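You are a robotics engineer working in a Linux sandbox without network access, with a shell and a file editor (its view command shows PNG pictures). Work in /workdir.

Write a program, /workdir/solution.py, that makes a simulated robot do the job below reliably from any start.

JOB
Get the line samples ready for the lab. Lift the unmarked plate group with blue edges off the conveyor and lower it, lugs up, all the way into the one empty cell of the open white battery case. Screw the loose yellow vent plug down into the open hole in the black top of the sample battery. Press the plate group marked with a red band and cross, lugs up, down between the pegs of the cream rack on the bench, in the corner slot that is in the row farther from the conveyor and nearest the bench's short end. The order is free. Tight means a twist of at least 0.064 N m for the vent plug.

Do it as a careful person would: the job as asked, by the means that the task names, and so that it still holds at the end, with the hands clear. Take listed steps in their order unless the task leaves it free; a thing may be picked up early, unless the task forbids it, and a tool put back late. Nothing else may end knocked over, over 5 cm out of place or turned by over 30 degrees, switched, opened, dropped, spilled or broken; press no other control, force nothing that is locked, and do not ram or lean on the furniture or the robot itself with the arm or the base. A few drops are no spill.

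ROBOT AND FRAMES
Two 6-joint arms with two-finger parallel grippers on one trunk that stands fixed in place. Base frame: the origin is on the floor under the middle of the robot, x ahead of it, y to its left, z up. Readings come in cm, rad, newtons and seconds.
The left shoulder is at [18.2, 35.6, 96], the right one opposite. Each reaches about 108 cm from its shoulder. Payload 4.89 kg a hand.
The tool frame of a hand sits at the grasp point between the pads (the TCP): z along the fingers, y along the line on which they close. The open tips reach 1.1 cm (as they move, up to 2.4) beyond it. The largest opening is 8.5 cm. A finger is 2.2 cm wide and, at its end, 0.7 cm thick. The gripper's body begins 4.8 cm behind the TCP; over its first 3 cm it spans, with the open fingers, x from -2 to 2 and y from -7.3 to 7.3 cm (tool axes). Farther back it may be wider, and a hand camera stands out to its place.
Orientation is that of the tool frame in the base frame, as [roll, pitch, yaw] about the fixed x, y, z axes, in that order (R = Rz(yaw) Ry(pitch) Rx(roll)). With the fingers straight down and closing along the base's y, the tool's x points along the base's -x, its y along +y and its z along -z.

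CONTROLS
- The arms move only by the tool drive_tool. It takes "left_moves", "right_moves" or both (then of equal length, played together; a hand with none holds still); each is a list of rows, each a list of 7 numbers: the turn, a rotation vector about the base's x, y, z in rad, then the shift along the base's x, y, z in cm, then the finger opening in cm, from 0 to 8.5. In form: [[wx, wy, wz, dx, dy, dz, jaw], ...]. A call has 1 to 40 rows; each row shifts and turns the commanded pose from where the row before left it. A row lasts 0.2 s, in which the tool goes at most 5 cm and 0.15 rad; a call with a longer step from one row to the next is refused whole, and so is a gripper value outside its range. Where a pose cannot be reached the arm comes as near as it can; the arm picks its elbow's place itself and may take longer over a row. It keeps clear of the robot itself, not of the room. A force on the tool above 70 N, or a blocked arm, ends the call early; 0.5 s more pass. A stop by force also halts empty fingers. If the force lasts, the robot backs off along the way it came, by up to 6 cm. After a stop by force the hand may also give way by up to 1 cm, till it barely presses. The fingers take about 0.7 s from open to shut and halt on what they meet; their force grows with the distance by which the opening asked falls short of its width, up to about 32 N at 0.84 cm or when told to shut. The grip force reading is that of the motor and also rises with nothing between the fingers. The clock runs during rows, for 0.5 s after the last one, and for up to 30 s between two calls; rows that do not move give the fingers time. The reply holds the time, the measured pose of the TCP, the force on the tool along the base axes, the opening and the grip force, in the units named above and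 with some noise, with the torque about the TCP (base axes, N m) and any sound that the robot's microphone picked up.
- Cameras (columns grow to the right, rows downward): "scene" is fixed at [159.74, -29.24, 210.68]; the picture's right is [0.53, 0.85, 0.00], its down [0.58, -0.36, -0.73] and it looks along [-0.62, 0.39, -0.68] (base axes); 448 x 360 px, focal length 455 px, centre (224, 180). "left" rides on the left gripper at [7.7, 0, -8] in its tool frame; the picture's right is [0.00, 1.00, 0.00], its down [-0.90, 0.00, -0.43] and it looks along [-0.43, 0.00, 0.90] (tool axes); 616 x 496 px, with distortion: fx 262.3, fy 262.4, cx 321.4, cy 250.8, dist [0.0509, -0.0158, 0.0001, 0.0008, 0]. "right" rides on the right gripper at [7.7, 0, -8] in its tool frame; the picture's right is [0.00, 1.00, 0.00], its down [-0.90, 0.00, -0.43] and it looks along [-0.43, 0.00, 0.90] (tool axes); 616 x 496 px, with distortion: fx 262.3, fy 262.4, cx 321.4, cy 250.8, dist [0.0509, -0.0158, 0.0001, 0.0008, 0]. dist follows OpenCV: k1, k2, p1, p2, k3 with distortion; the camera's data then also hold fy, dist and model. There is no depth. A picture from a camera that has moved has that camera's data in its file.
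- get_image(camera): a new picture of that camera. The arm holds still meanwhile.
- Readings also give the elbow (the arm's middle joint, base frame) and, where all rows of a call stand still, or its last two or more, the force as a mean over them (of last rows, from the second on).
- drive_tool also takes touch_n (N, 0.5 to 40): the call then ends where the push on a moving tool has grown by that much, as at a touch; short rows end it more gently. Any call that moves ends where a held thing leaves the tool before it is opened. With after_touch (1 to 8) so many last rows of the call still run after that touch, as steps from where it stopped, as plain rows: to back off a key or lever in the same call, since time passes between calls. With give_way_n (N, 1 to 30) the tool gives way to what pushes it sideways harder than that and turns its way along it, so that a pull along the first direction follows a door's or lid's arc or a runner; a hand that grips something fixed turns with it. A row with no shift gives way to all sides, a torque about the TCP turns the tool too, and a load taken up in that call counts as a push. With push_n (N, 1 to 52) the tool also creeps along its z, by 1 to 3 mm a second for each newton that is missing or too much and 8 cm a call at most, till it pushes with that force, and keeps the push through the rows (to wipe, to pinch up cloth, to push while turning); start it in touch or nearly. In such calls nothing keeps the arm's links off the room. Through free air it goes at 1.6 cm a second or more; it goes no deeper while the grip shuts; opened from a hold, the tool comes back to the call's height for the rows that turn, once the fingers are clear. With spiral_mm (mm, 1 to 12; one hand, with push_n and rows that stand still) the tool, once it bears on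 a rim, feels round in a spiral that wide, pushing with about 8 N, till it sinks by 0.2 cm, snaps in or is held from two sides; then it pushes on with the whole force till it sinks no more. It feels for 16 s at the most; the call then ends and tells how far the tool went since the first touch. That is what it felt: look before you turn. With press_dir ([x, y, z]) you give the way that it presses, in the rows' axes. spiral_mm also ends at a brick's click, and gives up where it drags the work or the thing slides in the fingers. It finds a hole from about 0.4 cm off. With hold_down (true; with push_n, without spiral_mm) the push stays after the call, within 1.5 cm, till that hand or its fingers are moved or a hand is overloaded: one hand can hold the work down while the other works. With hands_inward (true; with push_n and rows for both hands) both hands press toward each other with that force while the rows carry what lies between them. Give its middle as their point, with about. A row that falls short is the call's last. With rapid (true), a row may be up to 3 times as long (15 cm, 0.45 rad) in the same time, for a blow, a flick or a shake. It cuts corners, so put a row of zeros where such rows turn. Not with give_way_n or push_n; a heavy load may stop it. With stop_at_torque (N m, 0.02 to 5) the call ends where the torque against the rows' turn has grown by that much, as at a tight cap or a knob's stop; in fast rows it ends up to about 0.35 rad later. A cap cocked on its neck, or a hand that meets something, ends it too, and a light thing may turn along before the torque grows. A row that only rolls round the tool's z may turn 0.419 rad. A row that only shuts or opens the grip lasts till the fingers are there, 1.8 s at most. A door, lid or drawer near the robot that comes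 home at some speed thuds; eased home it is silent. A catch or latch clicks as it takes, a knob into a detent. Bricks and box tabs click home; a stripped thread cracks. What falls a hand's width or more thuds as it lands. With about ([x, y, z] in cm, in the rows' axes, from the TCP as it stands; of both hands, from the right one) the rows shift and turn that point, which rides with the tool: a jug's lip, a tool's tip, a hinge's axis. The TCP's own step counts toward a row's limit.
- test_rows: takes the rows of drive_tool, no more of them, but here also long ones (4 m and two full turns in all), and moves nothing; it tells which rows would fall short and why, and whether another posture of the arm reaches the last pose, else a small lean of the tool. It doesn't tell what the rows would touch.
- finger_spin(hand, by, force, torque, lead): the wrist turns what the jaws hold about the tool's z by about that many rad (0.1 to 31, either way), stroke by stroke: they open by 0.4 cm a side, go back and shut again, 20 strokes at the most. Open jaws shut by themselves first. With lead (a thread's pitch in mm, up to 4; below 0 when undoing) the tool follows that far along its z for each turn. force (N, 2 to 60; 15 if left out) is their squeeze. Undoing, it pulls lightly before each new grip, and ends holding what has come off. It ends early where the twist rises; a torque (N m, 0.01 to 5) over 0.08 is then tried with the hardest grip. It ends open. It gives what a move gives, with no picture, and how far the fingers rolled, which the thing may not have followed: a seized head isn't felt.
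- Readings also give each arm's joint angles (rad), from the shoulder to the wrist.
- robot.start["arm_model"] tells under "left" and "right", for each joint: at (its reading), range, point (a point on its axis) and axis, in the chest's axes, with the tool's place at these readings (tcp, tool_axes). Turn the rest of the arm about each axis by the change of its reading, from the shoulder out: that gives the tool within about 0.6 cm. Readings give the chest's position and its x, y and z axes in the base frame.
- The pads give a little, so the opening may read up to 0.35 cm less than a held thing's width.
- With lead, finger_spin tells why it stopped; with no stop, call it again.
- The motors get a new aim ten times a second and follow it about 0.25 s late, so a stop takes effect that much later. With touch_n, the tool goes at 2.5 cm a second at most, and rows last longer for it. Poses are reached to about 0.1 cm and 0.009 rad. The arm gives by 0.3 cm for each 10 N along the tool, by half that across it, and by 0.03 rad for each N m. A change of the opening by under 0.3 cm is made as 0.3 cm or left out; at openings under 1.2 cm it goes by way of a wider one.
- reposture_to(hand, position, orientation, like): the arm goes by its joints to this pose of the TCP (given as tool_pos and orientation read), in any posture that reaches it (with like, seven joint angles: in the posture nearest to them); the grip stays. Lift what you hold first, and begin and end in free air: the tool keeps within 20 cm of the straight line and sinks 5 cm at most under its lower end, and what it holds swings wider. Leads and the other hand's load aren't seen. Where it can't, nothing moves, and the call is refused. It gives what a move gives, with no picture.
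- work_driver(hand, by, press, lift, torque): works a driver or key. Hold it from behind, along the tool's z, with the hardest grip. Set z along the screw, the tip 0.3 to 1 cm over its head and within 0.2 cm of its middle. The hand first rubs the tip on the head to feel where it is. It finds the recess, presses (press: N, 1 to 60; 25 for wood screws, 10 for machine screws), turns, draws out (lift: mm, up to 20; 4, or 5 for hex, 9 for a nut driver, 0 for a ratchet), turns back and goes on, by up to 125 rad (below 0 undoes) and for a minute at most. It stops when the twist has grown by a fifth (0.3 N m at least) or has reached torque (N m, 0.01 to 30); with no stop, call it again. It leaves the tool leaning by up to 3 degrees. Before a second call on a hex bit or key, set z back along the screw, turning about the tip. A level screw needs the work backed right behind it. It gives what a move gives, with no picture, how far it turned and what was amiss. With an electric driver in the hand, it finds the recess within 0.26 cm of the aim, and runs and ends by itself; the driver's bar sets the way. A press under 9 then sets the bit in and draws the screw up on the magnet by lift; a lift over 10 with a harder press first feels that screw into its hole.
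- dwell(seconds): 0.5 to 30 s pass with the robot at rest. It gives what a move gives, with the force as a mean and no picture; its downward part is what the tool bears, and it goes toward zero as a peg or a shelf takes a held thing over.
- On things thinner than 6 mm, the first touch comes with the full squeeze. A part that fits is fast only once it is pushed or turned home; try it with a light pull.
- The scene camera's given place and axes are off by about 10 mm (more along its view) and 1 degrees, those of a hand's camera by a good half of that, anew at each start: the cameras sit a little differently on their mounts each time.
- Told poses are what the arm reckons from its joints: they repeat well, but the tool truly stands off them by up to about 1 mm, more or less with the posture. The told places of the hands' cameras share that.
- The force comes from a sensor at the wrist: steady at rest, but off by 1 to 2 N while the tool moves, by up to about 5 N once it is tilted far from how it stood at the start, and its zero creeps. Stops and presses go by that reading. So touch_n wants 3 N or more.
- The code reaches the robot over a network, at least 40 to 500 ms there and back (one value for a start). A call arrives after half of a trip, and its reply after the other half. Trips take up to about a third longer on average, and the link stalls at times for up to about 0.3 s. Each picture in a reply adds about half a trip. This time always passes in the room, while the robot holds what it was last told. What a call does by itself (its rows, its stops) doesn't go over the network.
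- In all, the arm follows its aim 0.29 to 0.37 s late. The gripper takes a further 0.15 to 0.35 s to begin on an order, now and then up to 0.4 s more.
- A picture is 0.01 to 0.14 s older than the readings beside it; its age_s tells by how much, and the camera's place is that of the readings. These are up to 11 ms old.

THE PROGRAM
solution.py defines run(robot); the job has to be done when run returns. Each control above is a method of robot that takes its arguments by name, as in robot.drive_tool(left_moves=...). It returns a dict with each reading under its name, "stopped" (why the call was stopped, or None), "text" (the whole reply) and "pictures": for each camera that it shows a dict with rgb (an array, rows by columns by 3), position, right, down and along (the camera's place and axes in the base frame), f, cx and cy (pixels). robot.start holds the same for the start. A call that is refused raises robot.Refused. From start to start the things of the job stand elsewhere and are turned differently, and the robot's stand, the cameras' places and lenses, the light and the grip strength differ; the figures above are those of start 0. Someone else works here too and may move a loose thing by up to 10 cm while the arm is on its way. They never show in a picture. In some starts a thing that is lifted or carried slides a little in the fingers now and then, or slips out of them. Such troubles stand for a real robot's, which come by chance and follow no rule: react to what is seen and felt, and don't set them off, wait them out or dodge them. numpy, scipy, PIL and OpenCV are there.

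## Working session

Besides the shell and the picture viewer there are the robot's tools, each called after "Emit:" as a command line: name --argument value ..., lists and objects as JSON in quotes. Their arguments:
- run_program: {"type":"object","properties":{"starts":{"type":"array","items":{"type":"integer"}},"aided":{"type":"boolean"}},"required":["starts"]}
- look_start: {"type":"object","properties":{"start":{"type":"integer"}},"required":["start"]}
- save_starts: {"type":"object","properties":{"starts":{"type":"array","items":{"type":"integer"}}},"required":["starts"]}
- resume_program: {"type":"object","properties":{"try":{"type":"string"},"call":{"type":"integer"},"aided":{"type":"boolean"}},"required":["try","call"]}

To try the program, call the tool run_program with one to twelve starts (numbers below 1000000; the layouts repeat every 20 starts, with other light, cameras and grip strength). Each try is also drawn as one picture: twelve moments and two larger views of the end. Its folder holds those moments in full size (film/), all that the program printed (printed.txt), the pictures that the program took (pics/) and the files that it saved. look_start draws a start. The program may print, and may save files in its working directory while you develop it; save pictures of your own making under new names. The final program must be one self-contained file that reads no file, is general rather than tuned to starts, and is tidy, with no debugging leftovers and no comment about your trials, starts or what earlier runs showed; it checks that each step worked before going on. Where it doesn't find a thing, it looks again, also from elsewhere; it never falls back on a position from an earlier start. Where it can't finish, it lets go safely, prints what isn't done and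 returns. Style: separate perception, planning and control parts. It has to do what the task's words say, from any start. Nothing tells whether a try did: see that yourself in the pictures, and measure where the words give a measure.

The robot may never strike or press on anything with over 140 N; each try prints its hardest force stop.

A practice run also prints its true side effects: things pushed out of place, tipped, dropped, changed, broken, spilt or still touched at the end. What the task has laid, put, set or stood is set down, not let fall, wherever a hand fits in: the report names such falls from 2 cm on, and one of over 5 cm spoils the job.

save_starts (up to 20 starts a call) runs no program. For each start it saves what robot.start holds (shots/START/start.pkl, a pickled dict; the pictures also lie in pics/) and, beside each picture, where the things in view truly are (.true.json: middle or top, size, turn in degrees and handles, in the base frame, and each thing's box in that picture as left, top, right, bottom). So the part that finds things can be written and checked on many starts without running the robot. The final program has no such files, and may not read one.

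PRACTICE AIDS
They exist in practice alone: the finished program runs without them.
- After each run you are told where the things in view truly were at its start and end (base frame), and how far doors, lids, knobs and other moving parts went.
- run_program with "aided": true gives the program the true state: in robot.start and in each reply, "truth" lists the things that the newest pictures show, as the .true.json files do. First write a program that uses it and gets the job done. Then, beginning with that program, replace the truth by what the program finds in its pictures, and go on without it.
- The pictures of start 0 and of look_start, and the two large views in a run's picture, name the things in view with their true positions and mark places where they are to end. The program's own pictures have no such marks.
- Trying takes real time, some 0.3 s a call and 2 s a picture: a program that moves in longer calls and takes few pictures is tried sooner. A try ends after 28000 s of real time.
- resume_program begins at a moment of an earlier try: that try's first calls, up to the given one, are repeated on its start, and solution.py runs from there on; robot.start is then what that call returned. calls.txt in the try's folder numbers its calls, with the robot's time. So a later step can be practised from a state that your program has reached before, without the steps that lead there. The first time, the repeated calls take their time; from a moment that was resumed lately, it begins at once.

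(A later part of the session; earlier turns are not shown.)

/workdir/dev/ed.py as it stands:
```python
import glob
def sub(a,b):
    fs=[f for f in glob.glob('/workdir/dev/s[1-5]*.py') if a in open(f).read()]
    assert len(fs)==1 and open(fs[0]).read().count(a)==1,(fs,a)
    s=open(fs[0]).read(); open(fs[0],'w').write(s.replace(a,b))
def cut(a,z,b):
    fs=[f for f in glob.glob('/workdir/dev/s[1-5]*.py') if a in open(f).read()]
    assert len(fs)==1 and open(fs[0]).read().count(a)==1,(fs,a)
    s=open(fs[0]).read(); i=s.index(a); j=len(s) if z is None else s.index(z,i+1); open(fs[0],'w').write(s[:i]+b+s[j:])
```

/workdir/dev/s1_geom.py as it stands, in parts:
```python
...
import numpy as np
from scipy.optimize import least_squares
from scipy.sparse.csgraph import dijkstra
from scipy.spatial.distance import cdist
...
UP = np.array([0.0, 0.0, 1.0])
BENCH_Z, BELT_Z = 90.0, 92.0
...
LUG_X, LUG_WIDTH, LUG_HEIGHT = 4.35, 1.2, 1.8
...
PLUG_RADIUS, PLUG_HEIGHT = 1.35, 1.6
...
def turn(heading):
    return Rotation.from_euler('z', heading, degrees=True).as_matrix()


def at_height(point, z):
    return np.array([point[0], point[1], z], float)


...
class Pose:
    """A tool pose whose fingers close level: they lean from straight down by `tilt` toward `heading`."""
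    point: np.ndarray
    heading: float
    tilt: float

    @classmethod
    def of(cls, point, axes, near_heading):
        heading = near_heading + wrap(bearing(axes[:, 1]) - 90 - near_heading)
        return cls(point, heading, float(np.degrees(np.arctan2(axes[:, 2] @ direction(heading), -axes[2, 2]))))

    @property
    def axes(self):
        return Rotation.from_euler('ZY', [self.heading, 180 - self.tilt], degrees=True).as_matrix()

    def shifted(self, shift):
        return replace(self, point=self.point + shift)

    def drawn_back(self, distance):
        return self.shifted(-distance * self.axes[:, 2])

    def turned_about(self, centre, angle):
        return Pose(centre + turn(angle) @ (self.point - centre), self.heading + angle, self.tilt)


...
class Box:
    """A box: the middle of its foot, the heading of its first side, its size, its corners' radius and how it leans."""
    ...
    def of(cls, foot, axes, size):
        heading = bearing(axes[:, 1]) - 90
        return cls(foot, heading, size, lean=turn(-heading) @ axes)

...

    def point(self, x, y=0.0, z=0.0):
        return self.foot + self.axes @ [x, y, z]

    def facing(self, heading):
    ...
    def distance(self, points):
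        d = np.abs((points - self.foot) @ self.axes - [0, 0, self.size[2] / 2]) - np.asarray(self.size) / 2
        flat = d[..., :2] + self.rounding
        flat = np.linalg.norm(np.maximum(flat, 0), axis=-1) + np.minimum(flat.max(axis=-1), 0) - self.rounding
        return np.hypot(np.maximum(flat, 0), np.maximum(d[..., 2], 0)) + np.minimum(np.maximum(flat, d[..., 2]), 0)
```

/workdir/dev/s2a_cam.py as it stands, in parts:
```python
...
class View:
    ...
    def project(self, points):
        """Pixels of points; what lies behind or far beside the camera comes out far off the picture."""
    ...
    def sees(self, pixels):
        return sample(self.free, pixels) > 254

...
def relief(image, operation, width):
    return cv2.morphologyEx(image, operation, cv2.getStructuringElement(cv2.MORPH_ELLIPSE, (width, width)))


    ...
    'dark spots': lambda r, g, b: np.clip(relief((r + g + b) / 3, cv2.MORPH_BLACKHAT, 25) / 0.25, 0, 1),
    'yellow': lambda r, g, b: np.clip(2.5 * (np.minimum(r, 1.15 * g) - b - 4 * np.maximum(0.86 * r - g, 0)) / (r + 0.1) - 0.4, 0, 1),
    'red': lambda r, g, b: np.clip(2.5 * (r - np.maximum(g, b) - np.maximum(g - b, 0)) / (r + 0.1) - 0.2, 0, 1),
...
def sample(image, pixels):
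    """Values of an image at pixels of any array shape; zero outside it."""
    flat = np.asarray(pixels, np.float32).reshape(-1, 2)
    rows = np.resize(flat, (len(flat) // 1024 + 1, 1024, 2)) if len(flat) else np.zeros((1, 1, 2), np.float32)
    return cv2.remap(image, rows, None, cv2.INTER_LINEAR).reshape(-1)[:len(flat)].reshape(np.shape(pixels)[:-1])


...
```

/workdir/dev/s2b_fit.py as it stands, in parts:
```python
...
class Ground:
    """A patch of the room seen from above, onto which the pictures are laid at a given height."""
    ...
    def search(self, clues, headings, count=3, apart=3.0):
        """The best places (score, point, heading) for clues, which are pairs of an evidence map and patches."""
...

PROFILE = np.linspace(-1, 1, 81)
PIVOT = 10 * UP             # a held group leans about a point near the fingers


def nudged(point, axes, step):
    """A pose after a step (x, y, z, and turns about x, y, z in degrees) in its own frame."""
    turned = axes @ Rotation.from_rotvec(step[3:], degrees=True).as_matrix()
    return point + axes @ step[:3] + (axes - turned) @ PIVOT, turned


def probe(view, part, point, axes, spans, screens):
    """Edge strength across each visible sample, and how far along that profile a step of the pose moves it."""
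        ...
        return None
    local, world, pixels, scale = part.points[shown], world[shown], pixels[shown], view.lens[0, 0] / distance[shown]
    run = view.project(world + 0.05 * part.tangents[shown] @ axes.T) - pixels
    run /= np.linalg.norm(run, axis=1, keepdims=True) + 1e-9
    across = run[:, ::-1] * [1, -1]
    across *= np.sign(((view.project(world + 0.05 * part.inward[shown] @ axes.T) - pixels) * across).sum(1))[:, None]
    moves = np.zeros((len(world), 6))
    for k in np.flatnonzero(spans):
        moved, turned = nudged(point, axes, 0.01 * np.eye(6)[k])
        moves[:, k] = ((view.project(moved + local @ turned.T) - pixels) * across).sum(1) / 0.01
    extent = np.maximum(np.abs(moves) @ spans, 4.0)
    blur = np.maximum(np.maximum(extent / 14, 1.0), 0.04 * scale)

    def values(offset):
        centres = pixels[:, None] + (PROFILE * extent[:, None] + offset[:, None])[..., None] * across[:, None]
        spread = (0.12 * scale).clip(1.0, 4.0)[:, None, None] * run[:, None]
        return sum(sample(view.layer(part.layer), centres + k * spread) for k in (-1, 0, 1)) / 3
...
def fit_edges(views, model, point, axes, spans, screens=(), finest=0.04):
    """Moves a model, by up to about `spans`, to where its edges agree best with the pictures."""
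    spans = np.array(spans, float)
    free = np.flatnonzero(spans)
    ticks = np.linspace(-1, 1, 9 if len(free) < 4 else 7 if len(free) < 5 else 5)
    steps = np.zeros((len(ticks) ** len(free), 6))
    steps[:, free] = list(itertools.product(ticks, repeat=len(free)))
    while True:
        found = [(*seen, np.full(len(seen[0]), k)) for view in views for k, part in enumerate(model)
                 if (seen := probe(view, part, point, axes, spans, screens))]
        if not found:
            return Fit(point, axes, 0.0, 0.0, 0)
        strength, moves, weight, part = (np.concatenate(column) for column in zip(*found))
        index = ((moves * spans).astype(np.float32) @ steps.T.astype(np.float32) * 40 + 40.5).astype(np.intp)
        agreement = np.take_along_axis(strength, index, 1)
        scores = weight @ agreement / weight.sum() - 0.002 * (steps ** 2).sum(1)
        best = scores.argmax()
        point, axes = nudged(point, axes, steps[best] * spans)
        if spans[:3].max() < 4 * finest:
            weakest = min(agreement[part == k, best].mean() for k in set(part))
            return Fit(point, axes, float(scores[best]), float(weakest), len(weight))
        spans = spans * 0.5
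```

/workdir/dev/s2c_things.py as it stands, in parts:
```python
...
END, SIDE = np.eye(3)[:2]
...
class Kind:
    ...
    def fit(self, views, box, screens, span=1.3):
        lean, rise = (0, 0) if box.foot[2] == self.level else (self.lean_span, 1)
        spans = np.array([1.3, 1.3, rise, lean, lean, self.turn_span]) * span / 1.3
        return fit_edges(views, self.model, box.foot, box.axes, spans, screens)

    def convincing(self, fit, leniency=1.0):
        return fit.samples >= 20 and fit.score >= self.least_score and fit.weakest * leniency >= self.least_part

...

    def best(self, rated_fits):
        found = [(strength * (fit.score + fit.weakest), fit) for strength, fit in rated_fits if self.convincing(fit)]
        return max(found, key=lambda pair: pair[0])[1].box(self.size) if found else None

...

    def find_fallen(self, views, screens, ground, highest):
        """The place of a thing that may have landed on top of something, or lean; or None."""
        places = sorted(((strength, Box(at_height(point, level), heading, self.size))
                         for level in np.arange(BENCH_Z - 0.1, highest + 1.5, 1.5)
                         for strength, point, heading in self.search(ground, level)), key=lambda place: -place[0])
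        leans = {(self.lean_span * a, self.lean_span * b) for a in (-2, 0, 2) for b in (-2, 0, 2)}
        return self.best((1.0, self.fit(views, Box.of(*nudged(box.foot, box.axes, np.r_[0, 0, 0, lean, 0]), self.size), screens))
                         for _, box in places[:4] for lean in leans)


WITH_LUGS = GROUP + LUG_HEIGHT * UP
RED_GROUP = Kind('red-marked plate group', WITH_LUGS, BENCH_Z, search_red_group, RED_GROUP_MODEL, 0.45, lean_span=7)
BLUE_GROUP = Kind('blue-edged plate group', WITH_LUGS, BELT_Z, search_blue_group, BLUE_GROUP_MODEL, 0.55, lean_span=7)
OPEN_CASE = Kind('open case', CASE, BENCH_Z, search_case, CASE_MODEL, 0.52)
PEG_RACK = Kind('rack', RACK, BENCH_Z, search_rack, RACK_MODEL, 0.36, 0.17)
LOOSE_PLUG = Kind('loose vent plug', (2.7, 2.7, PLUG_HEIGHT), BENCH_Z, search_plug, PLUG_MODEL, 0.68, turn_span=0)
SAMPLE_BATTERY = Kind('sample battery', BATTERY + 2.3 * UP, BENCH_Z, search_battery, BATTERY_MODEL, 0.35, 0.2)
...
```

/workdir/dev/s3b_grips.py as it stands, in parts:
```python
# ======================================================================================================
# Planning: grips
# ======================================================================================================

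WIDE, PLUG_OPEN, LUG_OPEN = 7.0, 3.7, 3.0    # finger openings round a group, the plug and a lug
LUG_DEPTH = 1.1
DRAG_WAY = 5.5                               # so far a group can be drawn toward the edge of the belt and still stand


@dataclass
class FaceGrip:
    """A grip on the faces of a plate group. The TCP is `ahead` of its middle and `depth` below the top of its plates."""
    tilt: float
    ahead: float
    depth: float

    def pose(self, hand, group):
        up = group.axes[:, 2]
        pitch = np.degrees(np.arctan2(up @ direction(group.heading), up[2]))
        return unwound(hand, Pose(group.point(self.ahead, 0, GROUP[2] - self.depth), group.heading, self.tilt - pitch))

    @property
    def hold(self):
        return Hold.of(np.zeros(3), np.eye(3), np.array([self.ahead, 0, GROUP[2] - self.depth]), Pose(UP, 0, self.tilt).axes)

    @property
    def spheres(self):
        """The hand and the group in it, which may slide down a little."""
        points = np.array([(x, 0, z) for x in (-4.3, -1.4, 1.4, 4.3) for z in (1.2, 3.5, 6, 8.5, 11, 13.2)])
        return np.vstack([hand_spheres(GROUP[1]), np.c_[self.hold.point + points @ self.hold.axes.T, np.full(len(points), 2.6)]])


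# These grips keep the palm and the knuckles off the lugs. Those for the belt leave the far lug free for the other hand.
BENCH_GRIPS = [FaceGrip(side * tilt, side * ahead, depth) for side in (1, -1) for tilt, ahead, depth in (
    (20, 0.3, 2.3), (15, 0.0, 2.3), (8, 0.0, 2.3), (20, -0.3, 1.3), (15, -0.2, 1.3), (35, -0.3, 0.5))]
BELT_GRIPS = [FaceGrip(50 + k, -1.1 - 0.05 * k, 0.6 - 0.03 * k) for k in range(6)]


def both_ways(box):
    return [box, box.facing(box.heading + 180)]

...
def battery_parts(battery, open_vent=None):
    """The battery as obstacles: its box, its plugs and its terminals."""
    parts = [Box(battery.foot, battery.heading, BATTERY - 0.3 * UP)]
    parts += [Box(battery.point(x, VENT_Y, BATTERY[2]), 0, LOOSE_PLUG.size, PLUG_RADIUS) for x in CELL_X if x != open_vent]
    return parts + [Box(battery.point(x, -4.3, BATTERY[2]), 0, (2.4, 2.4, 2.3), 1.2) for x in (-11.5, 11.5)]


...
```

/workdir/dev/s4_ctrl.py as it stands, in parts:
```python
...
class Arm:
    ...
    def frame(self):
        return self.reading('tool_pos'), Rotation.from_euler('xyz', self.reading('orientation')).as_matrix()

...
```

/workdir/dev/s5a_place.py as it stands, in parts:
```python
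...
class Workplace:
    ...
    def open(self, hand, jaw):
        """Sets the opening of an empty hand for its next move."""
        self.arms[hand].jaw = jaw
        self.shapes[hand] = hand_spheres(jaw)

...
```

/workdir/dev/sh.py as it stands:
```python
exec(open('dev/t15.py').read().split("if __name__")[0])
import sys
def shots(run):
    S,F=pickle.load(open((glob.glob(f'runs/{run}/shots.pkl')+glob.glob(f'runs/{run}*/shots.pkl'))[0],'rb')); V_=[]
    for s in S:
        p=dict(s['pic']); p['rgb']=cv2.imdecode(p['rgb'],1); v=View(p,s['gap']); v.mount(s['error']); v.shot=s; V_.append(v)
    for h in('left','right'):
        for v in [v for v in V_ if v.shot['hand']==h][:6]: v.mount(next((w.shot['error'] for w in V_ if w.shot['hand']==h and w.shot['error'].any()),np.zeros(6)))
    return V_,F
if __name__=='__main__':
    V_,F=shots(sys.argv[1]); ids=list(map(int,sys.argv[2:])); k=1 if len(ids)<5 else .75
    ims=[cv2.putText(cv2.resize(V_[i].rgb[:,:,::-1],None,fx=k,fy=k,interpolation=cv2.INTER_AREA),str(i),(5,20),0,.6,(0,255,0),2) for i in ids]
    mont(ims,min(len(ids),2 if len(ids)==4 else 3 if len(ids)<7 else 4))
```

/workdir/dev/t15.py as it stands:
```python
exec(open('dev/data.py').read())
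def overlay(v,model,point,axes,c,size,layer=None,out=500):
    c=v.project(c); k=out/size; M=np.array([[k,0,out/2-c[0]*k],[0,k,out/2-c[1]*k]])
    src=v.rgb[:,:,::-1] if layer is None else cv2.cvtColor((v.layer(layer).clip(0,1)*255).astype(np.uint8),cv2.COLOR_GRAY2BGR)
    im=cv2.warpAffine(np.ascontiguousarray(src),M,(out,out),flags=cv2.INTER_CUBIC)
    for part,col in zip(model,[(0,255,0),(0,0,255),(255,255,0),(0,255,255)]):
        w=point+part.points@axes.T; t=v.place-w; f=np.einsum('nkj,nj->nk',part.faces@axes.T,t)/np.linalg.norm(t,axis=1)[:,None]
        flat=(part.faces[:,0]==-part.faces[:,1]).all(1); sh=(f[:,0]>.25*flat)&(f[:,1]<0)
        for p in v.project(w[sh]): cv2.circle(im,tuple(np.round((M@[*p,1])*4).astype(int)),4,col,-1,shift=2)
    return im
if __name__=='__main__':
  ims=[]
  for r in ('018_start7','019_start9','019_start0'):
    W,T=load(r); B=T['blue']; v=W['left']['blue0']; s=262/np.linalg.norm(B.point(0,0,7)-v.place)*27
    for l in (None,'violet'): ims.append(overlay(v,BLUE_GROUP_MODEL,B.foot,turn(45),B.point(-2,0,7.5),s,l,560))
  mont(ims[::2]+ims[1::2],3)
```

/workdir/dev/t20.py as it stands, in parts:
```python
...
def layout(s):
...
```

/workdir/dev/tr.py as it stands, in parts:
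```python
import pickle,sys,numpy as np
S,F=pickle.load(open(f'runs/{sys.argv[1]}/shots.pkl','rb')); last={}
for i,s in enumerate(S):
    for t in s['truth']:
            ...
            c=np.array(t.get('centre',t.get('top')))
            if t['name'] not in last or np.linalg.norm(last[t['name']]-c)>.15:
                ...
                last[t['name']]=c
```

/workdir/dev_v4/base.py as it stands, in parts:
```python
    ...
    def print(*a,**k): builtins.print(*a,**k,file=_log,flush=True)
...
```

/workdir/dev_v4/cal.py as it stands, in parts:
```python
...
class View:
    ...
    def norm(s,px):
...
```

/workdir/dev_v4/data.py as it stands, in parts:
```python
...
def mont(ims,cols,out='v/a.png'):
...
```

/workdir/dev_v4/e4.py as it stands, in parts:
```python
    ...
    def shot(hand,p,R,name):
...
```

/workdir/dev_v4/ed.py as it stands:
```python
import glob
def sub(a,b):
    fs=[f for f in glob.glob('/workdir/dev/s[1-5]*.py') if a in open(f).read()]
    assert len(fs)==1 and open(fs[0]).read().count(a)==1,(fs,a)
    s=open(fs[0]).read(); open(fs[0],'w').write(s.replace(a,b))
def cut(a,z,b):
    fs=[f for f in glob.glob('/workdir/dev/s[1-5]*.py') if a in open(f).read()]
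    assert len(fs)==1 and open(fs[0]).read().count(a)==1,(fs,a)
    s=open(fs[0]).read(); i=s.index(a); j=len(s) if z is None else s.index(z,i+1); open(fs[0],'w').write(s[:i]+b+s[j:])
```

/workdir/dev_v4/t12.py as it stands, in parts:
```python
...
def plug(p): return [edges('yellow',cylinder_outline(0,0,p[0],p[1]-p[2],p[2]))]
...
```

```bash
cd /workdir && python - <<'E'
exec(open('/workdir/dev/ed.py').read())
sub('''np.clip(2.5 * (np.minimum(r, 1.15 * g) - b - 4 * np.maximum(0.86 * r - g, 0)) / (r + 0.1) - 0.4, 0, 1)''','''np.clip(3.6 * (np.minimum(1.1 * r, g) - b - 1.2 * np.maximum(r - g, 0)) / (r + 0.1) - 0.25, 0, 1)''')
E
cat > dev/t36.py <<'E'
# margins of the survey's finds: score/weakest of the true place, and of the best wrong one
exec(open('dev/sh.py').read().split("if __name__=='__main__':\n    V_")[0])
exec(open('dev/t20.py').read().split("if __name__")[0].split('\n',1)[1])
from multiprocessing import Pool
K=dict(bat=SAMPLE_BATTERY,case=OPEN_CASE,red=RED_GROUP,rack=PEG_RACK,plug=LOOSE_PLUG,blue=BLUE_GROUP)
want=sys.argv[2].split(',') if len(sys.argv)>2 else K
def one(r):
    cv2.setNumThreads(1); s=int(r.split('start')[1]); V_,F=shots(r[5:]); L=layout(s%20); o='%3d'%s
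    for n in want:
        k=K[n]; vs=V_[6:12] if n=='blue' else V_[:6]; scr=[L[m] for m in('bat','case','red') if m!=n] if n!='bat' else []
        fits=[k.fit(vs,Box(at_height(p,k.level),h,k.size),scr) for st,p,h in k.search(Ground(vs),k.level)]
        e=lambda f:np.linalg.norm(f.point-L[n].foot)
        g=max([f for f in fits if e(f)<.8],key=lambda f:f.score,default=None); b=max([f for f in fits if e(f)>=.8 and f.samples>=20],key=lambda f:f.score+f.weakest,default=None)
        o+=' | %s %s %s'%(n,'MISSED' if g is None else '%.2f/%.2f e%.2f%s'%(g.score,g.weakest,e(g),'' if k.convincing(g) else '!'),'(%.2f/%.2f)'%(b.score,b.weakest) if b else '(    -    )')
    return o
R={int(r.split('start')[1]):r for r in sorted(glob.glob('runs/'+sys.argv[1]+'_*')) if os.path.exists(r+'/shots.pkl')}
with Pool(2) as p:
    for o in p.imap(one,[R[s] for s in sorted(R)]): print(o)
E
OMP_NUM_THREADS=1 OPENBLAS_NUM_THREADS=1 python dev/t36.py '02[378]'
```

```text
  0 | bat 0.67/0.66 e0.03 (0.61/0.04) | case 0.80/0.72 e0.41 (0.78/0.73) | red 0.74/0.64 e0.16 (0.15/0.01) | rack 0.76/0.72 e0.26 (0.68/0.06) | plug 0.92/0.92 e0.14 (    -    ) | blue 0.65/0.35 e0.13 (0.38/0.23)
  1 | bat 0.61/0.60 e0.12 (0.52/0.08) | case 0.85/0.83 e0.34 (0.80/0.77) | red 0.70/0.59 e0.06 (0.15/0.05) | rack 0.72/0.66 e0.11 (0.60/0.11) | plug 0.88/0.88 e0.08 (0.00/0.00) | blue 0.67/0.36 e0.54 (0.39/0.26)
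  2 | bat 0.55/0.50 e0.18 (0.69/0.02) | case 0.83/0.82 e0.29 (0.82/0.82) | red 0.79/0.70 e0.12 (0.13/0.07) | rack 0.68/0.53 e0.13 (0.58/0.15) | plug 0.92/0.92 e0.08 (    -    ) | blue 0.70/0.42 e0.11 (0.43/0.31)
  3 | bat 0.64/0.59 e0.13 (0.60/0.11) | case 0.86/0.77 e0.03 (0.65/0.42) | red 0.73/0.63 e0.07 (0.13/0.02) | rack 0.75/0.65 e0.20 (0.62/0.07) | plug 0.90/0.90 e0.19 (0.00/0.00) | blue 0.68/0.42 e0.22 (0.58/0.40)
  4 | bat 0.62/0.61 e0.09 (0.51/0.06) | case 0.84/0.82 e0.20 (0.82/0.81) | red 0.75/0.64 e0.03 (0.15/0.03) | rack 0.69/0.60 e0.19 (0.53/0.13) | plug 0.94/0.94 e0.03 (    -    ) | blue 0.67/0.33 e0.14 (0.35/0.17)
  5 | bat 0.67/0.55 e0.15 (0.64/0.03) | case 0.83/0.80 e0.17 (0.82/0.80) | red 0.79/0.69 e0.05 (0.18/0.02) | rack 0.68/0.52 e0.16 (0.61/0.12) | plug 0.88/0.88 e0.13 (    -    ) | blue 0.69/0.39 e0.09 (0.40/0.26)
  6 | bat 0.66/0.62 e0.03 (0.65/0.08) | case 0.88/0.82 e0.20 (0.84/0.81) | red 0.77/0.67 e0.09 (0.14/0.00) | rack 0.73/0.66 e0.09 (0.59/0.14) | plug 0.91/0.91 e0.06 (    -    ) | blue 0.69/0.37 e0.16 (0.43/0.30)
  7 | bat 0.58/0.49 e0.17 (0.61/0.05) | case 0.80/0.80 e0.19 (0.77/0.73) | red 0.80/0.73 e0.06 (0.10/0.00) | rack 0.67/0.55 e0.12 (0.54/0.12) | plug 0.91/0.91 e0.13 (    -    ) | blue 0.67/0.34 e0.25 (0.25/0.22)
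  8 | bat 0.60/0.56 e0.15 (0.51/0.11) | case 0.87/0.85 e0.29 (0.85/0.83) | red 0.71/0.63 e0.16 (0.14/0.02) | rack 0.70/0.58 e0.04 (0.58/0.10) | plug 0.93/0.93 e0.10 (    -    ) | blue 0.74/0.54 e0.21 (0.36/0.25)
 11 | bat 0.56/0.49 e0.11 (0.65/0.07) | case 0.81/0.71 e0.26 (0.75/0.73) | red 0.78/0.65 e0.07 (0.10/0.00) | rack 0.75/0.61 e0.06 (0.62/0.12) | plug 0.93/0.93 e0.08 (    -    ) | blue 0.69/0.40 e0.30 (0.40/0.28)
 12 | bat 0.70/0.58 e0.06 (0.59/0.01) | case 0.86/0.83 e0.15 (0.82/0.82) | red 0.79/0.71 e0.05 (0.15/0.12) | rack 0.73/0.51 e0.03 (0.60/0.16) | plug 0.92/0.92 e0.11 (    -    ) | blue 0.69/0.42 e0.16 (0.51/0.37)
 13 | bat 0.67/0.63 e0.14 (0.56/0.09) | case 0.87/0.85 e0.18 (0.84/0.78) | red 0.74/0.59 e0.07 (0.17/0.02) | rack 0.72/0.60 e0.07 (0.61/0.13) | plug 0.94/0.94 e0.05 (    -    ) | blue 0.71/0.46 e0.08 (0.45/0.30)
 14 | bat 0.55/0.46 e0.08 (0.59/0.09) | case 0.84/0.72 e0.18 (0.80/0.77) | red 0.77/0.66 e0.02 (0.14/0.04) | rack 0.74/0.67 e0.05 (0.62/0.13) | plug 0.93/0.93 e0.07 (    -    ) | blue 0.68/0.37 e0.14 (0.39/0.26)
 15 | bat 0.54/0.53 e0.18 (0.51/0.05) | case 0.85/0.84 e0.22 (0.81/0.79) | red 0.75/0.65 e0.04 (0.14/0.05) | rack 0.73/0.63 e0.18 (0.58/0.10) | plug 0.92/0.92 e0.11 (0.00/0.00) | blue 0.67/0.36 e0.16 (0.40/0.27)
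 16 | bat 0.67/0.66 e0.15 (0.53/0.07) | case 0.85/0.83 e0.19 (0.85/0.83) | red 0.79/0.69 e0.08 (0.16/0.03) | rack 0.72/0.58 e0.11 (0.64/0.11) | plug 0.93/0.93 e0.09 (    -    ) | blue 0.68/0.39 e0.21 (0.37/0.26)
 17 | bat 0.66/0.62 e0.04 (0.63/0.07) | case 0.84/0.82 e0.28 (0.82/0.81) | red 0.77/0.63 e0.07 (0.15/0.03) | rack 0.76/0.64 e0.09 (0.66/0.19) | plug 0.94/0.94 e0.06 (    -    ) | blue 0.73/0.50 e0.08 (0.44/0.28)
 18 | bat 0.55/0.43 e0.02 (0.62/0.10) | case 0.89/0.88 e0.15 (0.89/0.88) | red 0.83/0.79 e0.04 (0.13/0.00) | rack 0.71/0.55 e0.10 (0.57/0.12) | plug 0.93/0.93 e0.11 (    -    ) | blue 0.69/0.38 e0.05 (0.35/0.35)
 19 | bat 0.67/0.64 e0.02 (0.54/0.07) | case 0.86/0.85 e0.17 (0.63/0.54) | red 0.72/0.59 e0.01 (0.10/0.03) | rack 0.75/0.71 e0.03 (0.64/0.16) | plug 0.92/0.93 e0.04 (    -    ) | blue 0.71/0.42 e0.20 (0.44/0.27)
 21 | bat 0.62/0.55 e0.10 (0.57/0.05) | case 0.86/0.74 e0.13 (0.83/0.78) | red 0.76/0.64 e0.03 (0.14/0.00) | rack 0.72/0.62 e0.15 (0.60/0.14) | plug 0.91/0.91 e0.13 (0.00/0.00) | blue 0.68/0.36 e0.06 (0.39/0.25)
 24 | bat 0.65/0.61 e0.04 (0.57/0.04) | case 0.87/0.80 e0.10 (0.86/0.82) | red 0.75/0.62 e0.14 (0.14/0.00) | rack 0.74/0.66 e0.04 (0.57/0.15) | plug 0.91/0.91 e0.10 (    -    ) | blue 0.69/0.44 e0.22 (0.43/0.32)
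 29 | bat 0.62/0.59 e0.04 (0.55/0.05) | case 0.83/0.82 e0.25 (0.79/0.77) | red 0.81/0.73 e0.02 (0.11/0.00) | rack 0.74/0.52 e0.13 (0.59/0.11) | plug 0.94/0.94 e0.09 (    -    ) | blue 0.66/0.34 e0.27 (0.41/0.32)
 31 | bat 0.54/0.45 e0.10 (0.63/0.03) | case 0.85/0.73 e0.11 (0.81/0.66) | red 0.77/0.67 e0.16 (0.14/0.05) | rack 0.74/0.65 e0.16 (0.61/0.12) | plug 0.93/0.93 e0.23 (    -    ) | blue 0.69/0.39 e0.13 (0.40/0.29)
 35 | bat 0.64/0.60 e0.09 (0.61/0.05) | case 0.87/0.87 e0.25 (0.82/0.81) | red 0.75/0.62 e0.07 (0.15/0.04) | rack 0.72/0.64 e0.05 (0.59/0.15) | plug 0.90/0.90 e0.03 (0.00/0.00) | blue 0.69/0.41 e0.09 (0.40/0.27)
 36 | bat 0.60/0.56 e0.12 (0.44/0.06) | case 0.77/0.77 e0.32 (0.76/0.76) | red 0.78/0.69 e0.03 (0.19/0.04) | rack 0.69/0.61 e0.11 (0.62/0.11) | plug 0.90/0.90 e0.06 (    -    ) | blue 0.68/0.38 e0.27 (0.41/0.27)
 37 | bat 0.61/0.56 e0.09 (0.58/0.06) | case 0.85/0.78 e0.17 (0.84/0.83) | red 0.76/0.63 e0.10 (0.15/0.02) | rack 0.73/0.65 e0.09 (0.64/0.20) | plug 0.92/0.92 e0.05 (    -    ) | blue 0.71/0.43 e0.05 (0.43/0.27)
 47 | bat 0.51/0.42 e0.17 (0.54/0.04) | case 0.81/0.80 e0.33 (0.77/0.73) | red 0.78/0.69 e0.04 (0.12/0.00) | rack 0.64/0.54 e0.09 (0.52/0.12) | plug 0.93/0.93 e0.10 (    -    ) | blue 0.70/0.40 e0.12 (0.40/0.30)
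```

```bash
cd /workdir && cat > dev/t37.py <<'E'
exec(open('dev/sh.py').read().split("if __name__=='__main__':\n    V_")[0])
exec(open('dev/t20.py').read().split("if __name__")[0].split('\n',1)[1])
from multiprocessing import Pool
def one(r):
    cv2.setNumThreads(1); s=int(r.split('start')[1]); V_,F=shots(r[5:]); L=layout(s%20); o='%3d'%s; k=OPEN_CASE
    close=[v for v in V_ if 'cell_is_empty' in v.shot['name']]
    for vs in (V_[:6],V_[6:12],close[:2]):
        fits=[(st,k.fit(vs,Box(at_height(p,k.level),h,k.size),[L['bat']])) for st,p,h in k.search(Ground(vs),k.level)]
        e=lambda f:np.linalg.norm(f.point-L['case'].foot); m=lambda p:p[0]*(p[1].score+p[1].weakest)
        g=max([p for p in fits if e(p[1])<.9],key=m,default=None); b=max([p for p in fits if e(p[1])>=.9],key=m)
        o+=' | MISSED' if g is None else ' | st %.2f/%.2f ratio %.2f'%(g[0],b[0],m(g)/m(b))
    return o
R={int(r.split('start')[1]):r for r in sorted(glob.glob('runs/02[378]_*')) if os.path.exists(r+'/shots.pkl')}
with Pool(2) as p:
    for o in p.imap(one,[R[s] for s in sorted(R)]): print(o)
E
export OMP_NUM_THREADS=1 OPENBLAS_NUM_THREADS=1; python dev/t37.py; grep -h -o "\( tex [0-9.]*\)\{6\}" runs/02[78]_*/log.txt | python -c "
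import sys,numpy as np
T=np.array([l.replace('tex','').split() for l in sys.stdin],float); r=T.min(1)/np.median(T,1); print(np.sort(r).round(2))"
```

```text
  0 | st 0.35/0.30 ratio 1.17 | st 0.55/0.48 ratio 1.17 | MISSED
  1 | st 0.49/0.43 ratio 1.23 | st 0.53/0.44 ratio 1.11 | MISSED
  2 | st 0.48/0.41 ratio 1.17 | st 0.58/0.48 ratio 1.32 | MISSED
  3 | st 0.44/0.41 ratio 1.64 | st 0.60/0.48 ratio 1.48 | MISSED
  4 | st 0.36/0.30 ratio 1.21 | st 0.57/0.46 ratio 1.38 | st 0.47/0.38 ratio 1.71
  5 | st 0.32/0.25 ratio 1.28 | st 0.56/0.47 ratio 1.35 | MISSED
  6 | st 0.46/0.40 ratio 1.19 | st 0.61/0.49 ratio 1.47 | MISSED
  7 | st 0.41/0.37 ratio 1.19 | st 0.42/0.37 ratio 1.20 | MISSED
  8 | st 0.40/0.35 ratio 1.19 | st 0.62/0.48 ratio 1.59 | MISSED
 11 | st 0.47/0.36 ratio 1.34 | st 0.59/0.49 ratio 1.21 | st 0.49/0.39 ratio 1.40
 12 | st 0.48/0.42 ratio 1.18 | st 0.61/0.50 ratio 1.30 | st 0.47/0.38 ratio 1.53
 13 | st 0.45/0.35 ratio 1.37 | st 0.51/0.39 ratio 1.28 | st 0.41/0.37 ratio 1.31
 14 | st 0.47/0.37 ratio 1.25 | st 0.55/0.45 ratio 1.26 | st 0.46/0.39 ratio 1.46
 15 | st 0.50/0.41 ratio 1.29 | st 0.65/0.53 ratio 1.67 | st 0.50/0.40 ratio 1.51
 16 | st 0.41/0.33 ratio 1.26 | st 0.55/0.47 ratio 1.39 | st 0.47/0.37 ratio 1.57
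 17 | st 0.50/0.39 ratio 1.32 | st 0.57/0.48 ratio 1.30 | st 0.48/0.39 ratio 1.61
 18 | st 0.50/0.38 ratio 1.32 | st 0.62/0.50 ratio 1.37 | st 0.53/0.41 ratio 1.56
 19 | st 0.37/0.33 ratio 1.63 | st 0.59/0.49 ratio 1.34 | st 0.51/0.40 ratio 1.66
 21 | st 0.55/0.40 ratio 1.35 | st 0.63/0.53 ratio 1.23 | st 0.51/0.41 ratio 1.45
 24 | st 0.43/0.35 ratio 1.21 | st 0.62/0.51 ratio 1.27 | st 0.50/0.41 ratio 1.49
 29 | st 0.49/0.47 ratio 1.09 | st 0.61/0.49 ratio 1.33 | st 0.46/0.36 ratio 1.43
 31 | st 0.54/0.47 ratio 1.23 | st 0.57/0.44 ratio 1.34 | st 0.45/0.37 ratio 1.51
 35 | st 0.58/0.48 ratio 1.30 | st 0.61/0.48 ratio 1.86 | st 0.50/0.40 ratio 1.41
 36 | st 0.32/0.27 ratio 1.19 | st 0.47/0.39 ratio 1.42 | st 0.41/0.34 ratio 1.46
 37 | st 0.50/0.41 ratio 1.19 | st 0.60/0.50 ratio 1.33 | st 0.50/0.43 ratio 1.56
 47 | st 0.48/0.41 ratio 1.23 | st 0.60/0.51 ratio 1.27 | st 0.50/0.42 ratio 1.44Traceback (most recent call last):
  File "<string>", line 3, in <module>
    T=np.array([l.replace('tex','').split() for l in sys.stdin],float); r=T.min(1)/np.median(T,1); print(np.sort(r).round(2))
                                                                          ~~~~~^^^
    return umr_minimum(a, axis, None, out, keepdims, initial, where)
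numpy.exceptions.AxisError: axis 1 is out of bounds for array of dimension 1
```

```bash
cd /workdir && grep -h -o "\( *tex [0-9.]*\)\{6\}" runs/02[78]_*/log.txt | python -c "
import sys,numpy as np
T=np.array([l.replace('tex','').split() for l in sys.stdin],float); r=T.min(1)/np.median(T,1); print(np.sort(r).round(2))
for t in T[(r>.15)&(r<.55)]: print(t)"; ls runs | tail -3; cat runs/028_start21/calls.txt | head -3
```

```text
[0.1  0.11 0.11 0.11 0.11 0.12 0.12 0.12 0.12 0.13 0.13 0.13 0.13 0.14
 0.14 0.15 0.15 0.19 0.53 0.53 0.53 0.54 0.55 0.55 0.56 0.56 0.57 0.57
 0.58 0.58 0.58 0.59 0.59 0.59 0.6  0.6  0.6  0.61 0.61 0.61 0.61 0.61
 0.62 0.62 0.62 0.62 0.62 0.63 0.64 0.75]
[0.164 0.186 0.17  0.022 0.123 0.119]
[0.137 0.161 0.148 0.022 0.095 0.078]
[0.171 0.162 0.155 0.069 0.099 0.074]
[0.171 0.199 0.192 0.08  0.129 0.11 ]
[0.216 0.219 0.179 0.079 0.119 0.119]
[0.194 0.229 0.19  0.084 0.129 0.117]
[0.167 0.191 0.186 0.021 0.112 0.094]
[0.186 0.177 0.175 0.077 0.106 0.089]
028_start36
028_start37
028_start47
1 1.5 s drive_tool
2 3.2 s drive_tool
3 3.6 s get_image
```

```bash
cd /workdir && python dev/tr.py 026_start5 | head -8; cat > dev/t38.py <<'E'
exec(open('dev/sh.py').read().split("if __name__=='__main__':\n    V_")[0])
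V_,F=shots('026_start5'); ims=[]
for v in V_[17:60]:
    t=[t for t in v.shot['truth'] if t['name']=='vent plug' and t['tilt']>30]
    if t:
        c=np.array(t[0]['centre']); px=v.project(c).astype(int)
        if np.linalg.norm(c-v.place)<42 and 30<px[0]<586 and 30<px[1]<466: ims.append(cv2.resize(v.rgb[px[1]-30:px[1]+30,px[0]-30:px[0]+30,::-1],None,fx=3,fy=3,interpolation=cv2.INTER_CUBIC)); tt=t[0]
print(tt); mont(ims[:12],6)
E
python dev/t38.py
```

```text
17 trace/trace/look vent plug [ 64.2 -10.7  91.4] yaw 128.0 tilt 90 tcp [ 67.71 -10.15 119.68]
45 trace/trace/look red-crossed plate group [66.5 -5.6 97.5] yaw 46.0 tilt 0 tcp [ 69.52  -4.87 120.76]
45 trace/trace/look vent plug [ 62.8 -17.3  90.8] yaw -45.0 tilt 180 tcp [ 69.52  -4.87 120.76]
55 work red-crossed plate group [ 82.6  -1.5 107.3] yaw 46.0 tilt 0 tcp [ 82.86  -1.22 110.62]
56 find_slot/locate/look red-crossed plate group [82.7 -1.5 98.3] yaw 45.0 tilt 0 tcp [ 77.62  -1.24 113.57]
63 trace/trace/look plate group [90.7 45.1  8.3] yaw -26.0 tilt 123 tcp [ 75.6   30.92 132.17]
{'name': 'vent plug', 'centre': [62.8, -17.3, 90.8], 'size': [2.7, 2.7, 1.6], 'yaw': -45.0, 'tilt': 180, 'foot_top_z': [90.0, 91.6]}
```

View /workdir/v/a.png

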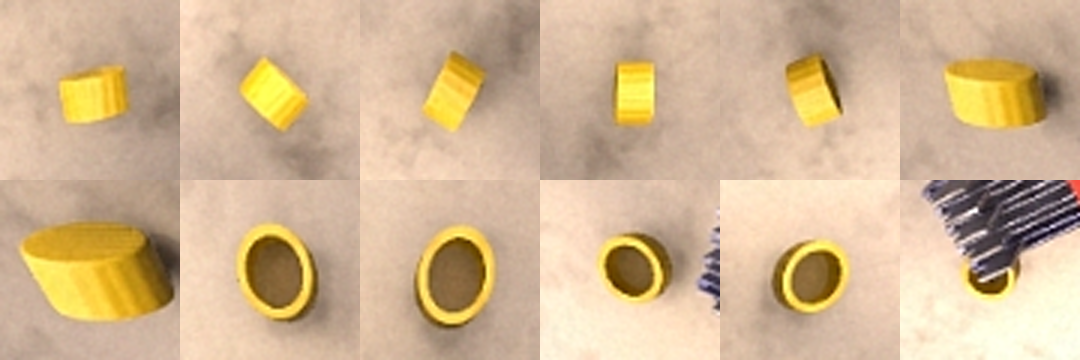

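```bash
cd /workdir && rm -rf dev_v5 && cp -r dev dev_v5 && python - <<'E'
exec(open('/workdir/dev/ed.py').read())
sub("from scipy.optimize import least_squares\n","from scipy.ndimage import gaussian_filter, maximum_filter\nfrom scipy.optimize import least_squares\n")
sub('''    def point(self, x, y=0.0, z=0.0):
        return self.foot + self.axes @ [x, y, z]
''','''    @property
    def middle(self):
        return self.point(0, 0, self.size[2] / 2)

    @property
    def tilt(self):
        return float(np.degrees(np.arccos(np.clip(self.lean[2, 2], -1, 1))))

    def point(self, x, y=0.0, z=0.0):
        return self.foot + self.axes @ [x, y, z]
''')
sub('''    @property
    def axes(self):
        return turn(self.heading) @ self.lean
''','''    @classmethod
    def around(cls, middle, axes, size):
        return cls.of(middle - axes[:, 2] * size[2] / 2, axes, size)

    @property
    def axes(self):
        return turn(self.heading) @ self.lean
''')
# pivot by model
sub('''PROFILE = np.linspace(-1, 1, 81)
PIVOT = 10 * UP             # a held group leans about a point near the fingers


def nudged(point, axes, step):
    """A pose after a step (x, y, z, and turns about x, y, z in degrees) in its own frame."""
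    turned = axes @ Rotation.from_rotvec(step[3:], degrees=True).as_matrix()
    return point + axes @ step[:3] + (axes - turned) @ PIVOT, turned


def probe(view, part, point, axes, spans, screens):''','''PROFILE = np.linspace(-1, 1, 81)


def nudged(point, axes, step, pivot):
    """A pose after a step (x, y, z, and turns about x, y, z in degrees) in its own frame."""
    turned = axes @ Rotation.from_rotvec(step[3:], degrees=True).as_matrix()
    return point + axes @ step[:3] + (axes - turned) @ pivot, turned


def probe(view, part, point, axes, spans, pivot, screens):''')
sub("nudged(point, axes, 0.01 * np.eye(6)[k])","nudged(point, axes, 0.01 * np.eye(6)[k], pivot)")
sub("probe(view, part, point, axes, spans, screens))]","probe(view, part, point, axes, spans, pivot, screens))]")
sub("nudged(point, axes, steps[best] * spans)","nudged(point, axes, steps[best] * spans, pivot)")
sub('''    free = np.flatnonzero(spans)
''','''    free, pivot = np.flatnonzero(spans), 0.7 * max(part.points[:, 2].max() for part in model) * UP
''')
cut('''
    def find_fallen(''','''WITH_LUGS =''','''

''')
sub('''    def best(self, rated_fits):
        found = [(strength * (fit.score + fit.weakest), fit) for strength, fit in rated_fits if self.convincing(fit)]
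''','''    def best(self, rated_fits):
        found = [(rating * (fit.score + fit.weakest), fit) for rating, fit in rated_fits if self.convincing(fit)]
''')
open('/workdir/dev/s2d_fallen.py','w').write('''# ======================================================================================================
# Perception: things that have fallen
# ======================================================================================================

class Space:
    """A block of the room above the bench, without what the known things fill."""
    CELL = 0.7

    def __init__(self, views, screens, low=(25, -70), high=(125, 80)):
        self.views, self.screens, self.low = views, screens, np.array([*low, BENCH_Z - 2])
        ranges = (np.arange(a, b, self.CELL) for a, b in zip(self.low, [*high, BENCH_Z + 36]))
        self.grid = np.stack(np.meshgrid(*ranges, indexing='ij'), -1)
        self.empty = np.all([screen.distance(self.grid) > 0.3 for screen in screens], axis=0)

    def evidence(self, layer):
        """High where many of the pictures show a colour."""
        total = 0
        for view in self.views:
            pixels = view.project(self.grid)
            total = total + view.sees(pixels) * sample(relief(view.layer(layer), cv2.MORPH_DILATE, 5), pixels)
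        return gaussian_filter((total / len(self.views)) ** 2 * self.empty, 1.0, mode='constant')

    def values(self, evidence, points):
        cells = ((points - self.low) / self.CELL + 0.5).astype(np.intp)
        return evidence.ravel()[np.ravel_multi_index(np.moveaxis(cells, -1, 0), evidence.shape, mode='clip')]

    def peaks(self, evidence, count):
        tops = (evidence == maximum_filter(evidence, 5)) & (evidence > 0.2 * evidence.max())
        return self.grid[tops][np.argsort(-evidence[tops])[:count]]


def climb(rate, middles, random):
    """Poses (middles, axes) that `rate` likes, the best first: random ones at the given middles, bettered step by step."""
    axes = Rotation.random(len(middles), random).as_matrix()
    kept = np.argsort(-rate(middles, axes))[:150]
    middles, axes = middles[kept], axes[kept]
    for spread in np.repeat([2.0, 1.4, 1.0, 0.6, 0.3], 3):
        steps = spread * random.normal(size=(40, 6)) * (np.arange(40) > 0)[:, None]
        near = middles[:, None] + steps[:, :3], axes[:, None] @ Rotation.from_rotvec(0.14 * steps[:, 3:]).as_matrix()
        rates = rate(*near)
        middles, axes = (each[np.arange(len(kept)), rates.argmax(1)] for each in near)
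    order = np.argsort(-rates.max(1))
    return middles[order], axes[order]


def find_fallen_group(kind, space):
    """A plate group in any attitude, or None. One that rests on a face is preferred to one that leans."""
    marks = [(space.evidence(layer), np.vstack([part.points[::3] for part in kind.model if part.layer == layer]) - kind.size[2] / 2 * UP)
             for layer in ('violet', 'red') if any(part.layer == layer for part in kind.model)]

    def rate(middles, axes):
        sunk = BENCH_Z - 0.7 - middles[..., 2] + np.abs(axes[..., 2, :]) @ (kind.size - LUG_HEIGHT * UP) / 2
        return sum(space.values(evidence, middles[..., None, :] + points @ axes.swapaxes(-1, -2)).mean(-1)
                   for evidence, points in marks) - 0.02 * sunk.clip(0)

    def fit(box, turns):
        return fit_edges(space.views, kind.model, box.foot, box.axes, np.r_[1.4, 1.4, 1.4, turns], space.screens)

    random, boxes = np.random.default_rng(0), []
    blobs = space.peaks(gaussian_filter(sum(evidence for evidence, _ in marks), 5, mode='constant'), 3)
    for blob in blobs:
        for middle, axes in zip(*climb(rate, blob + random.normal(0, 3.5, (20000, 3)), random)):
            box = Box.around(middle, axes, kind.size)
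            if all(np.linalg.norm(box.foot - known.foot) > 2.5 or abs(box.axes[:, 0] @ known.axes[:, 0]) < 0.95 for known in boxes):
                boxes.append(box)
    boxes = sorted(boxes, key=lambda box: -rate(box.middle, box.axes))[:12]
    leaning = sorted((fit(box, [10, 10, 10]) for box in boxes), key=lambda fit: -fit.score)[:3]
    rated = []
    for box in (each.box(kind.size) for each in leaning):
        upright = np.eye(3)[np.abs(box.axes[2]).argmax()]
        righting = Rotation.align_vectors([UP], [box.axes @ upright * np.sign(box.axes[2] @ upright)])[0]
        rated += [(1.0, fit(box, [6, 6, 6])), (1.1, fit(Box.around(box.middle, righting.as_matrix() @ box.axes, kind.size), 6 * upright))]
    return kind.best(rated)


def find_fallen_plug(kind, space):
    """The vent plug on an end or on its side, or None."""
    attitudes = [(np.eye(3), 0)] + [(turn(heading) @ [[0, 0, 1], [0, 1, 0], [-1, 0, 0]], 20) for heading in range(0, 180, 30)]
    boxes = [(Box.around(peak, axes, kind.size), swing) for peak in space.peaks(space.evidence('yellow'), 6) for axes, swing in attitudes]
    return kind.best((1.0, fit_edges(space.views, kind.model, box.foot, box.axes, [1.2, 1.2, 1.2, swing, 0, 0], space.screens))
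                     for box, swing in boxes)


def find_fallen(kind, space):
    return (find_fallen_plug if kind is LOOSE_PLUG else find_fallen_group)(kind, space)


def with_open_end_as_foot(plug, views):
    """The plug is a cap, dull inside. An end that no picture shows counts as half as bright as its wall."""
    def shine(point, outward):
        seen = [(view, view.project(point)) for view in views if outward @ (view.place - point) > 0.2 * np.linalg.norm(view.place - point)]
        return [sample(view.layer('yellow') * view.layer('light'), pixel) for view, pixel in seen if view.sees(pixel)]

    axis = plug.axes[:, 2]
    wall = shine(plug.middle + (PLUG_RADIUS * UP if abs(axis[2]) < 0.5 else 0.8 * UP + 1.2 * END), UP) or [0.0]
    foot, top = (np.mean(shine(plug.middle + side * axis * PLUG_HEIGHT / 2, side * axis) or 0.5 * np.mean(wall)) for side in (-1, 1))
    return plug if foot < top else Box.around(plug.middle, plug.axes * [-1, 1, -1], plug.size)


''')
E
cat > dev/t39.py <<'E'
# fallen search on every saved trace
exec(open('dev/sh.py').read().split("if __name__=='__main__':\n    V_")[0])
exec(open('dev/t20.py').read().split("if __name__")[0].split('\n',1)[1])
from multiprocessing import Pool
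NM={RED_GROUP:'red-crossed plate group',BLUE_GROUP:'plate group',LOOSE_PLUG:'vent plug'}
def cases(r):
    V_,F=shots(r); L=layout(int(r.split('start')[1])%20)
    for tr,g in itertools.groupby(enumerate(V_),lambda p:'trace' in p[1].shot['name']):
        if not tr: continue
        g=list(g); vs=[v for _,v in g][:5]; T={}
        for v in vs:
            for t in v.shot['truth']:
                if t['name']!='vent plug' or abs(t['centre'][2]-108.2)>.15: T[t['name']]=t
        sc=np.mean([v.place+27*v.axes@[0,-.2,1] for v in vs],0)
        near=[k for k in NM if NM[k] in T and np.linalg.norm((T[NM[k]]['centre']-sc)[:2])<24 and T[NM[k]]['centre'][2]>85 and abs(T[NM[k]]['centre'][2]-97.9)>.05]
        for k in near:
            scr=battery_parts(L['bat'])+[L['case']]+[Box(at_height(T[NM[m]]['centre'],T[NM[m]]['centre'][2]-7.5),T[NM[m]]['yaw'],WITH_LUGS) for m in (RED_GROUP,BLUE_GROUP) if m is not k and NM[m] in T and T[NM[m]]['tilt']<5]
            yield g[0][0],k,vs,scr,sc,T[NM[k]]
def one(r):
    cv2.setNumThreads(1); o=[]
    for i,k,vs,scr,sc,t in cases(r):
        if len(sys.argv)>2 and k.name[:3] not in sys.argv[2]: continue
        t0=time.time(); b=find_fallen(k,Space(vs,scr,sc[:2]-26,sc[:2]+26))
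        if b and k is LOOSE_PLUG: b=with_open_end_as_foot(b,vs)
        o.append('%s %d %s true %s tilt %d yaw %d -> %s %.0fs'%(r,i,k.name[:4],t['centre'],t['tilt'],t['yaw'],b and 'err %s tilt %.0f head %.0f'%(b.middle-t['centre'],b.tilt,b.heading),time.time()-t0))
    return o
if __name__=='__main__':
  with Pool(2) as p:
    for o in p.imap(one,[r[5:] for r in sorted(glob.glob('runs/'+sys.argv[1]+'_*'))]):
        for l in o: print(l)
E
export OMP_NUM_THREADS=1 OPENBLAS_NUM_THREADS=1; timeout 570 python dev/t39.py '02[678]'
```

```text
026_start0 17 loos true [53.4, -2.4, 90.8] tilt 0 yaw 18 -> err [ 0.02 -0.02 -0.02] tilt 0 head 0 6s
026_start0 35 red- true [71.5, 8.0, 97.7] tilt 22 yaw 43 -> err [ 0.03  0.03 -0.08] tilt 22 head -136 26s
026_start0 57 blue true [83.1, 31.2, 97.5] tilt 0 yaw -41 -> None 28s
026_start1 17 red- true [43.6, -1.7, 97.5] tilt 0 yaw 45 -> None 13s
026_start1 17 loos true [65.5, -7.8, 90.8] tilt 0 yaw 22 -> err [-0.01  0.02  0.11] tilt 0 head 0 4s
026_start1 39 red- true [65.3, -13.1, 95.9] tilt 90 yaw -111 -> err [0.01 0.09 0.02] tilt 90 head -191 18s
026_start1 125 blue true [86.4, 29.0, 91.9] tilt 90 yaw -48 -> err [0.14 0.06 0.86] tilt 98 head 55 22s
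026_start3 17 red- true [36.5, 5.4, 97.5] tilt 0 yaw 45 -> None 20s
026_start3 17 loos true [65.8, 7.9, 90.8] tilt 0 yaw 44 -> err [-0.04  0.18  0.09] tilt 0 head 0 3s
026_start3 35 red- true [52.0, -5.4, 97.5] tilt 0 yaw 46 -> err [-0.03  0.12  0.01] tilt 0 head 46 26s
026_start3 53 blue true [74.6, 43.3, 91.9] tilt 90 yaw -31 -> err [-0.11 -0.17  0.37] tilt 90 head -135 29s
026_start5 17 red- true [49.1, 3.9, 97.5] tilt 0 yaw 45 -> None 12s
026_start5 17 loos true [64.2, -10.7, 91.4] tilt 90 yaw 128 -> err [0.09 0.07 0.3 ] tilt 90 head 38 1s
026_start5 45 red- true [66.5, -5.6, 97.5] tilt 0 yaw 46 -> err [-0.13  0.13 -0.03] tilt 0 head 46 27s
026_start5 45 loos true [62.8, -17.3, 90.8] tilt 180 yaw -45 -> err [-0.07  0.16  0.18] tilt 180 head 0 1s
027_start11 17 red- true [43.7, -1.6, 97.5] tilt 0 yaw 45 -> None 10s
027_start11 17 loos true [63.4, -4.3, 90.8] tilt 0 yaw 51 -> err [-0.15 -0.04  0.19] tilt 0 head 0 1s
027_start11 35 red- true [43.7, -1.6, 97.5] tilt 0 yaw 45 -> err [-0.05  0.06  0.05] tilt 0 head 45 22s
027_start11 45 red- true [43.7, -1.5, 97.5] tilt 0 yaw 46 -> err [-0.13  0.03  0.07] tilt 0 head -134 23s
027_start11 63 blue true [106.9, 53.5, 99.5] tilt 0 yaw 42 -> err [0.15 0.18 0.08] tilt 0 head 43 21s
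027_start11 71 blue true [106.3, 52.9, 99.5] tilt 0 yaw 43 -> err [0.12 0.08 0.05] tilt 0 head -137 24s
027_start4 31 red- true [62.8, -3.9, 97.5] tilt 0 yaw -135 -> err [-0.02  0.08 -0.01] tilt 0 head 45 23s
028_start35 32 red- true [81.7, -2.1, 100.1] tilt 23 yaw 45 -> err [-0.04 -0.09 -0.16] tilt 23 head 45 29s
028_start37 25 red- true [45.4, -0.3, 97.5] tilt 0 yaw 43 -> err [-0.13 -0.07  0.06] tilt 0 head -136 21s
```

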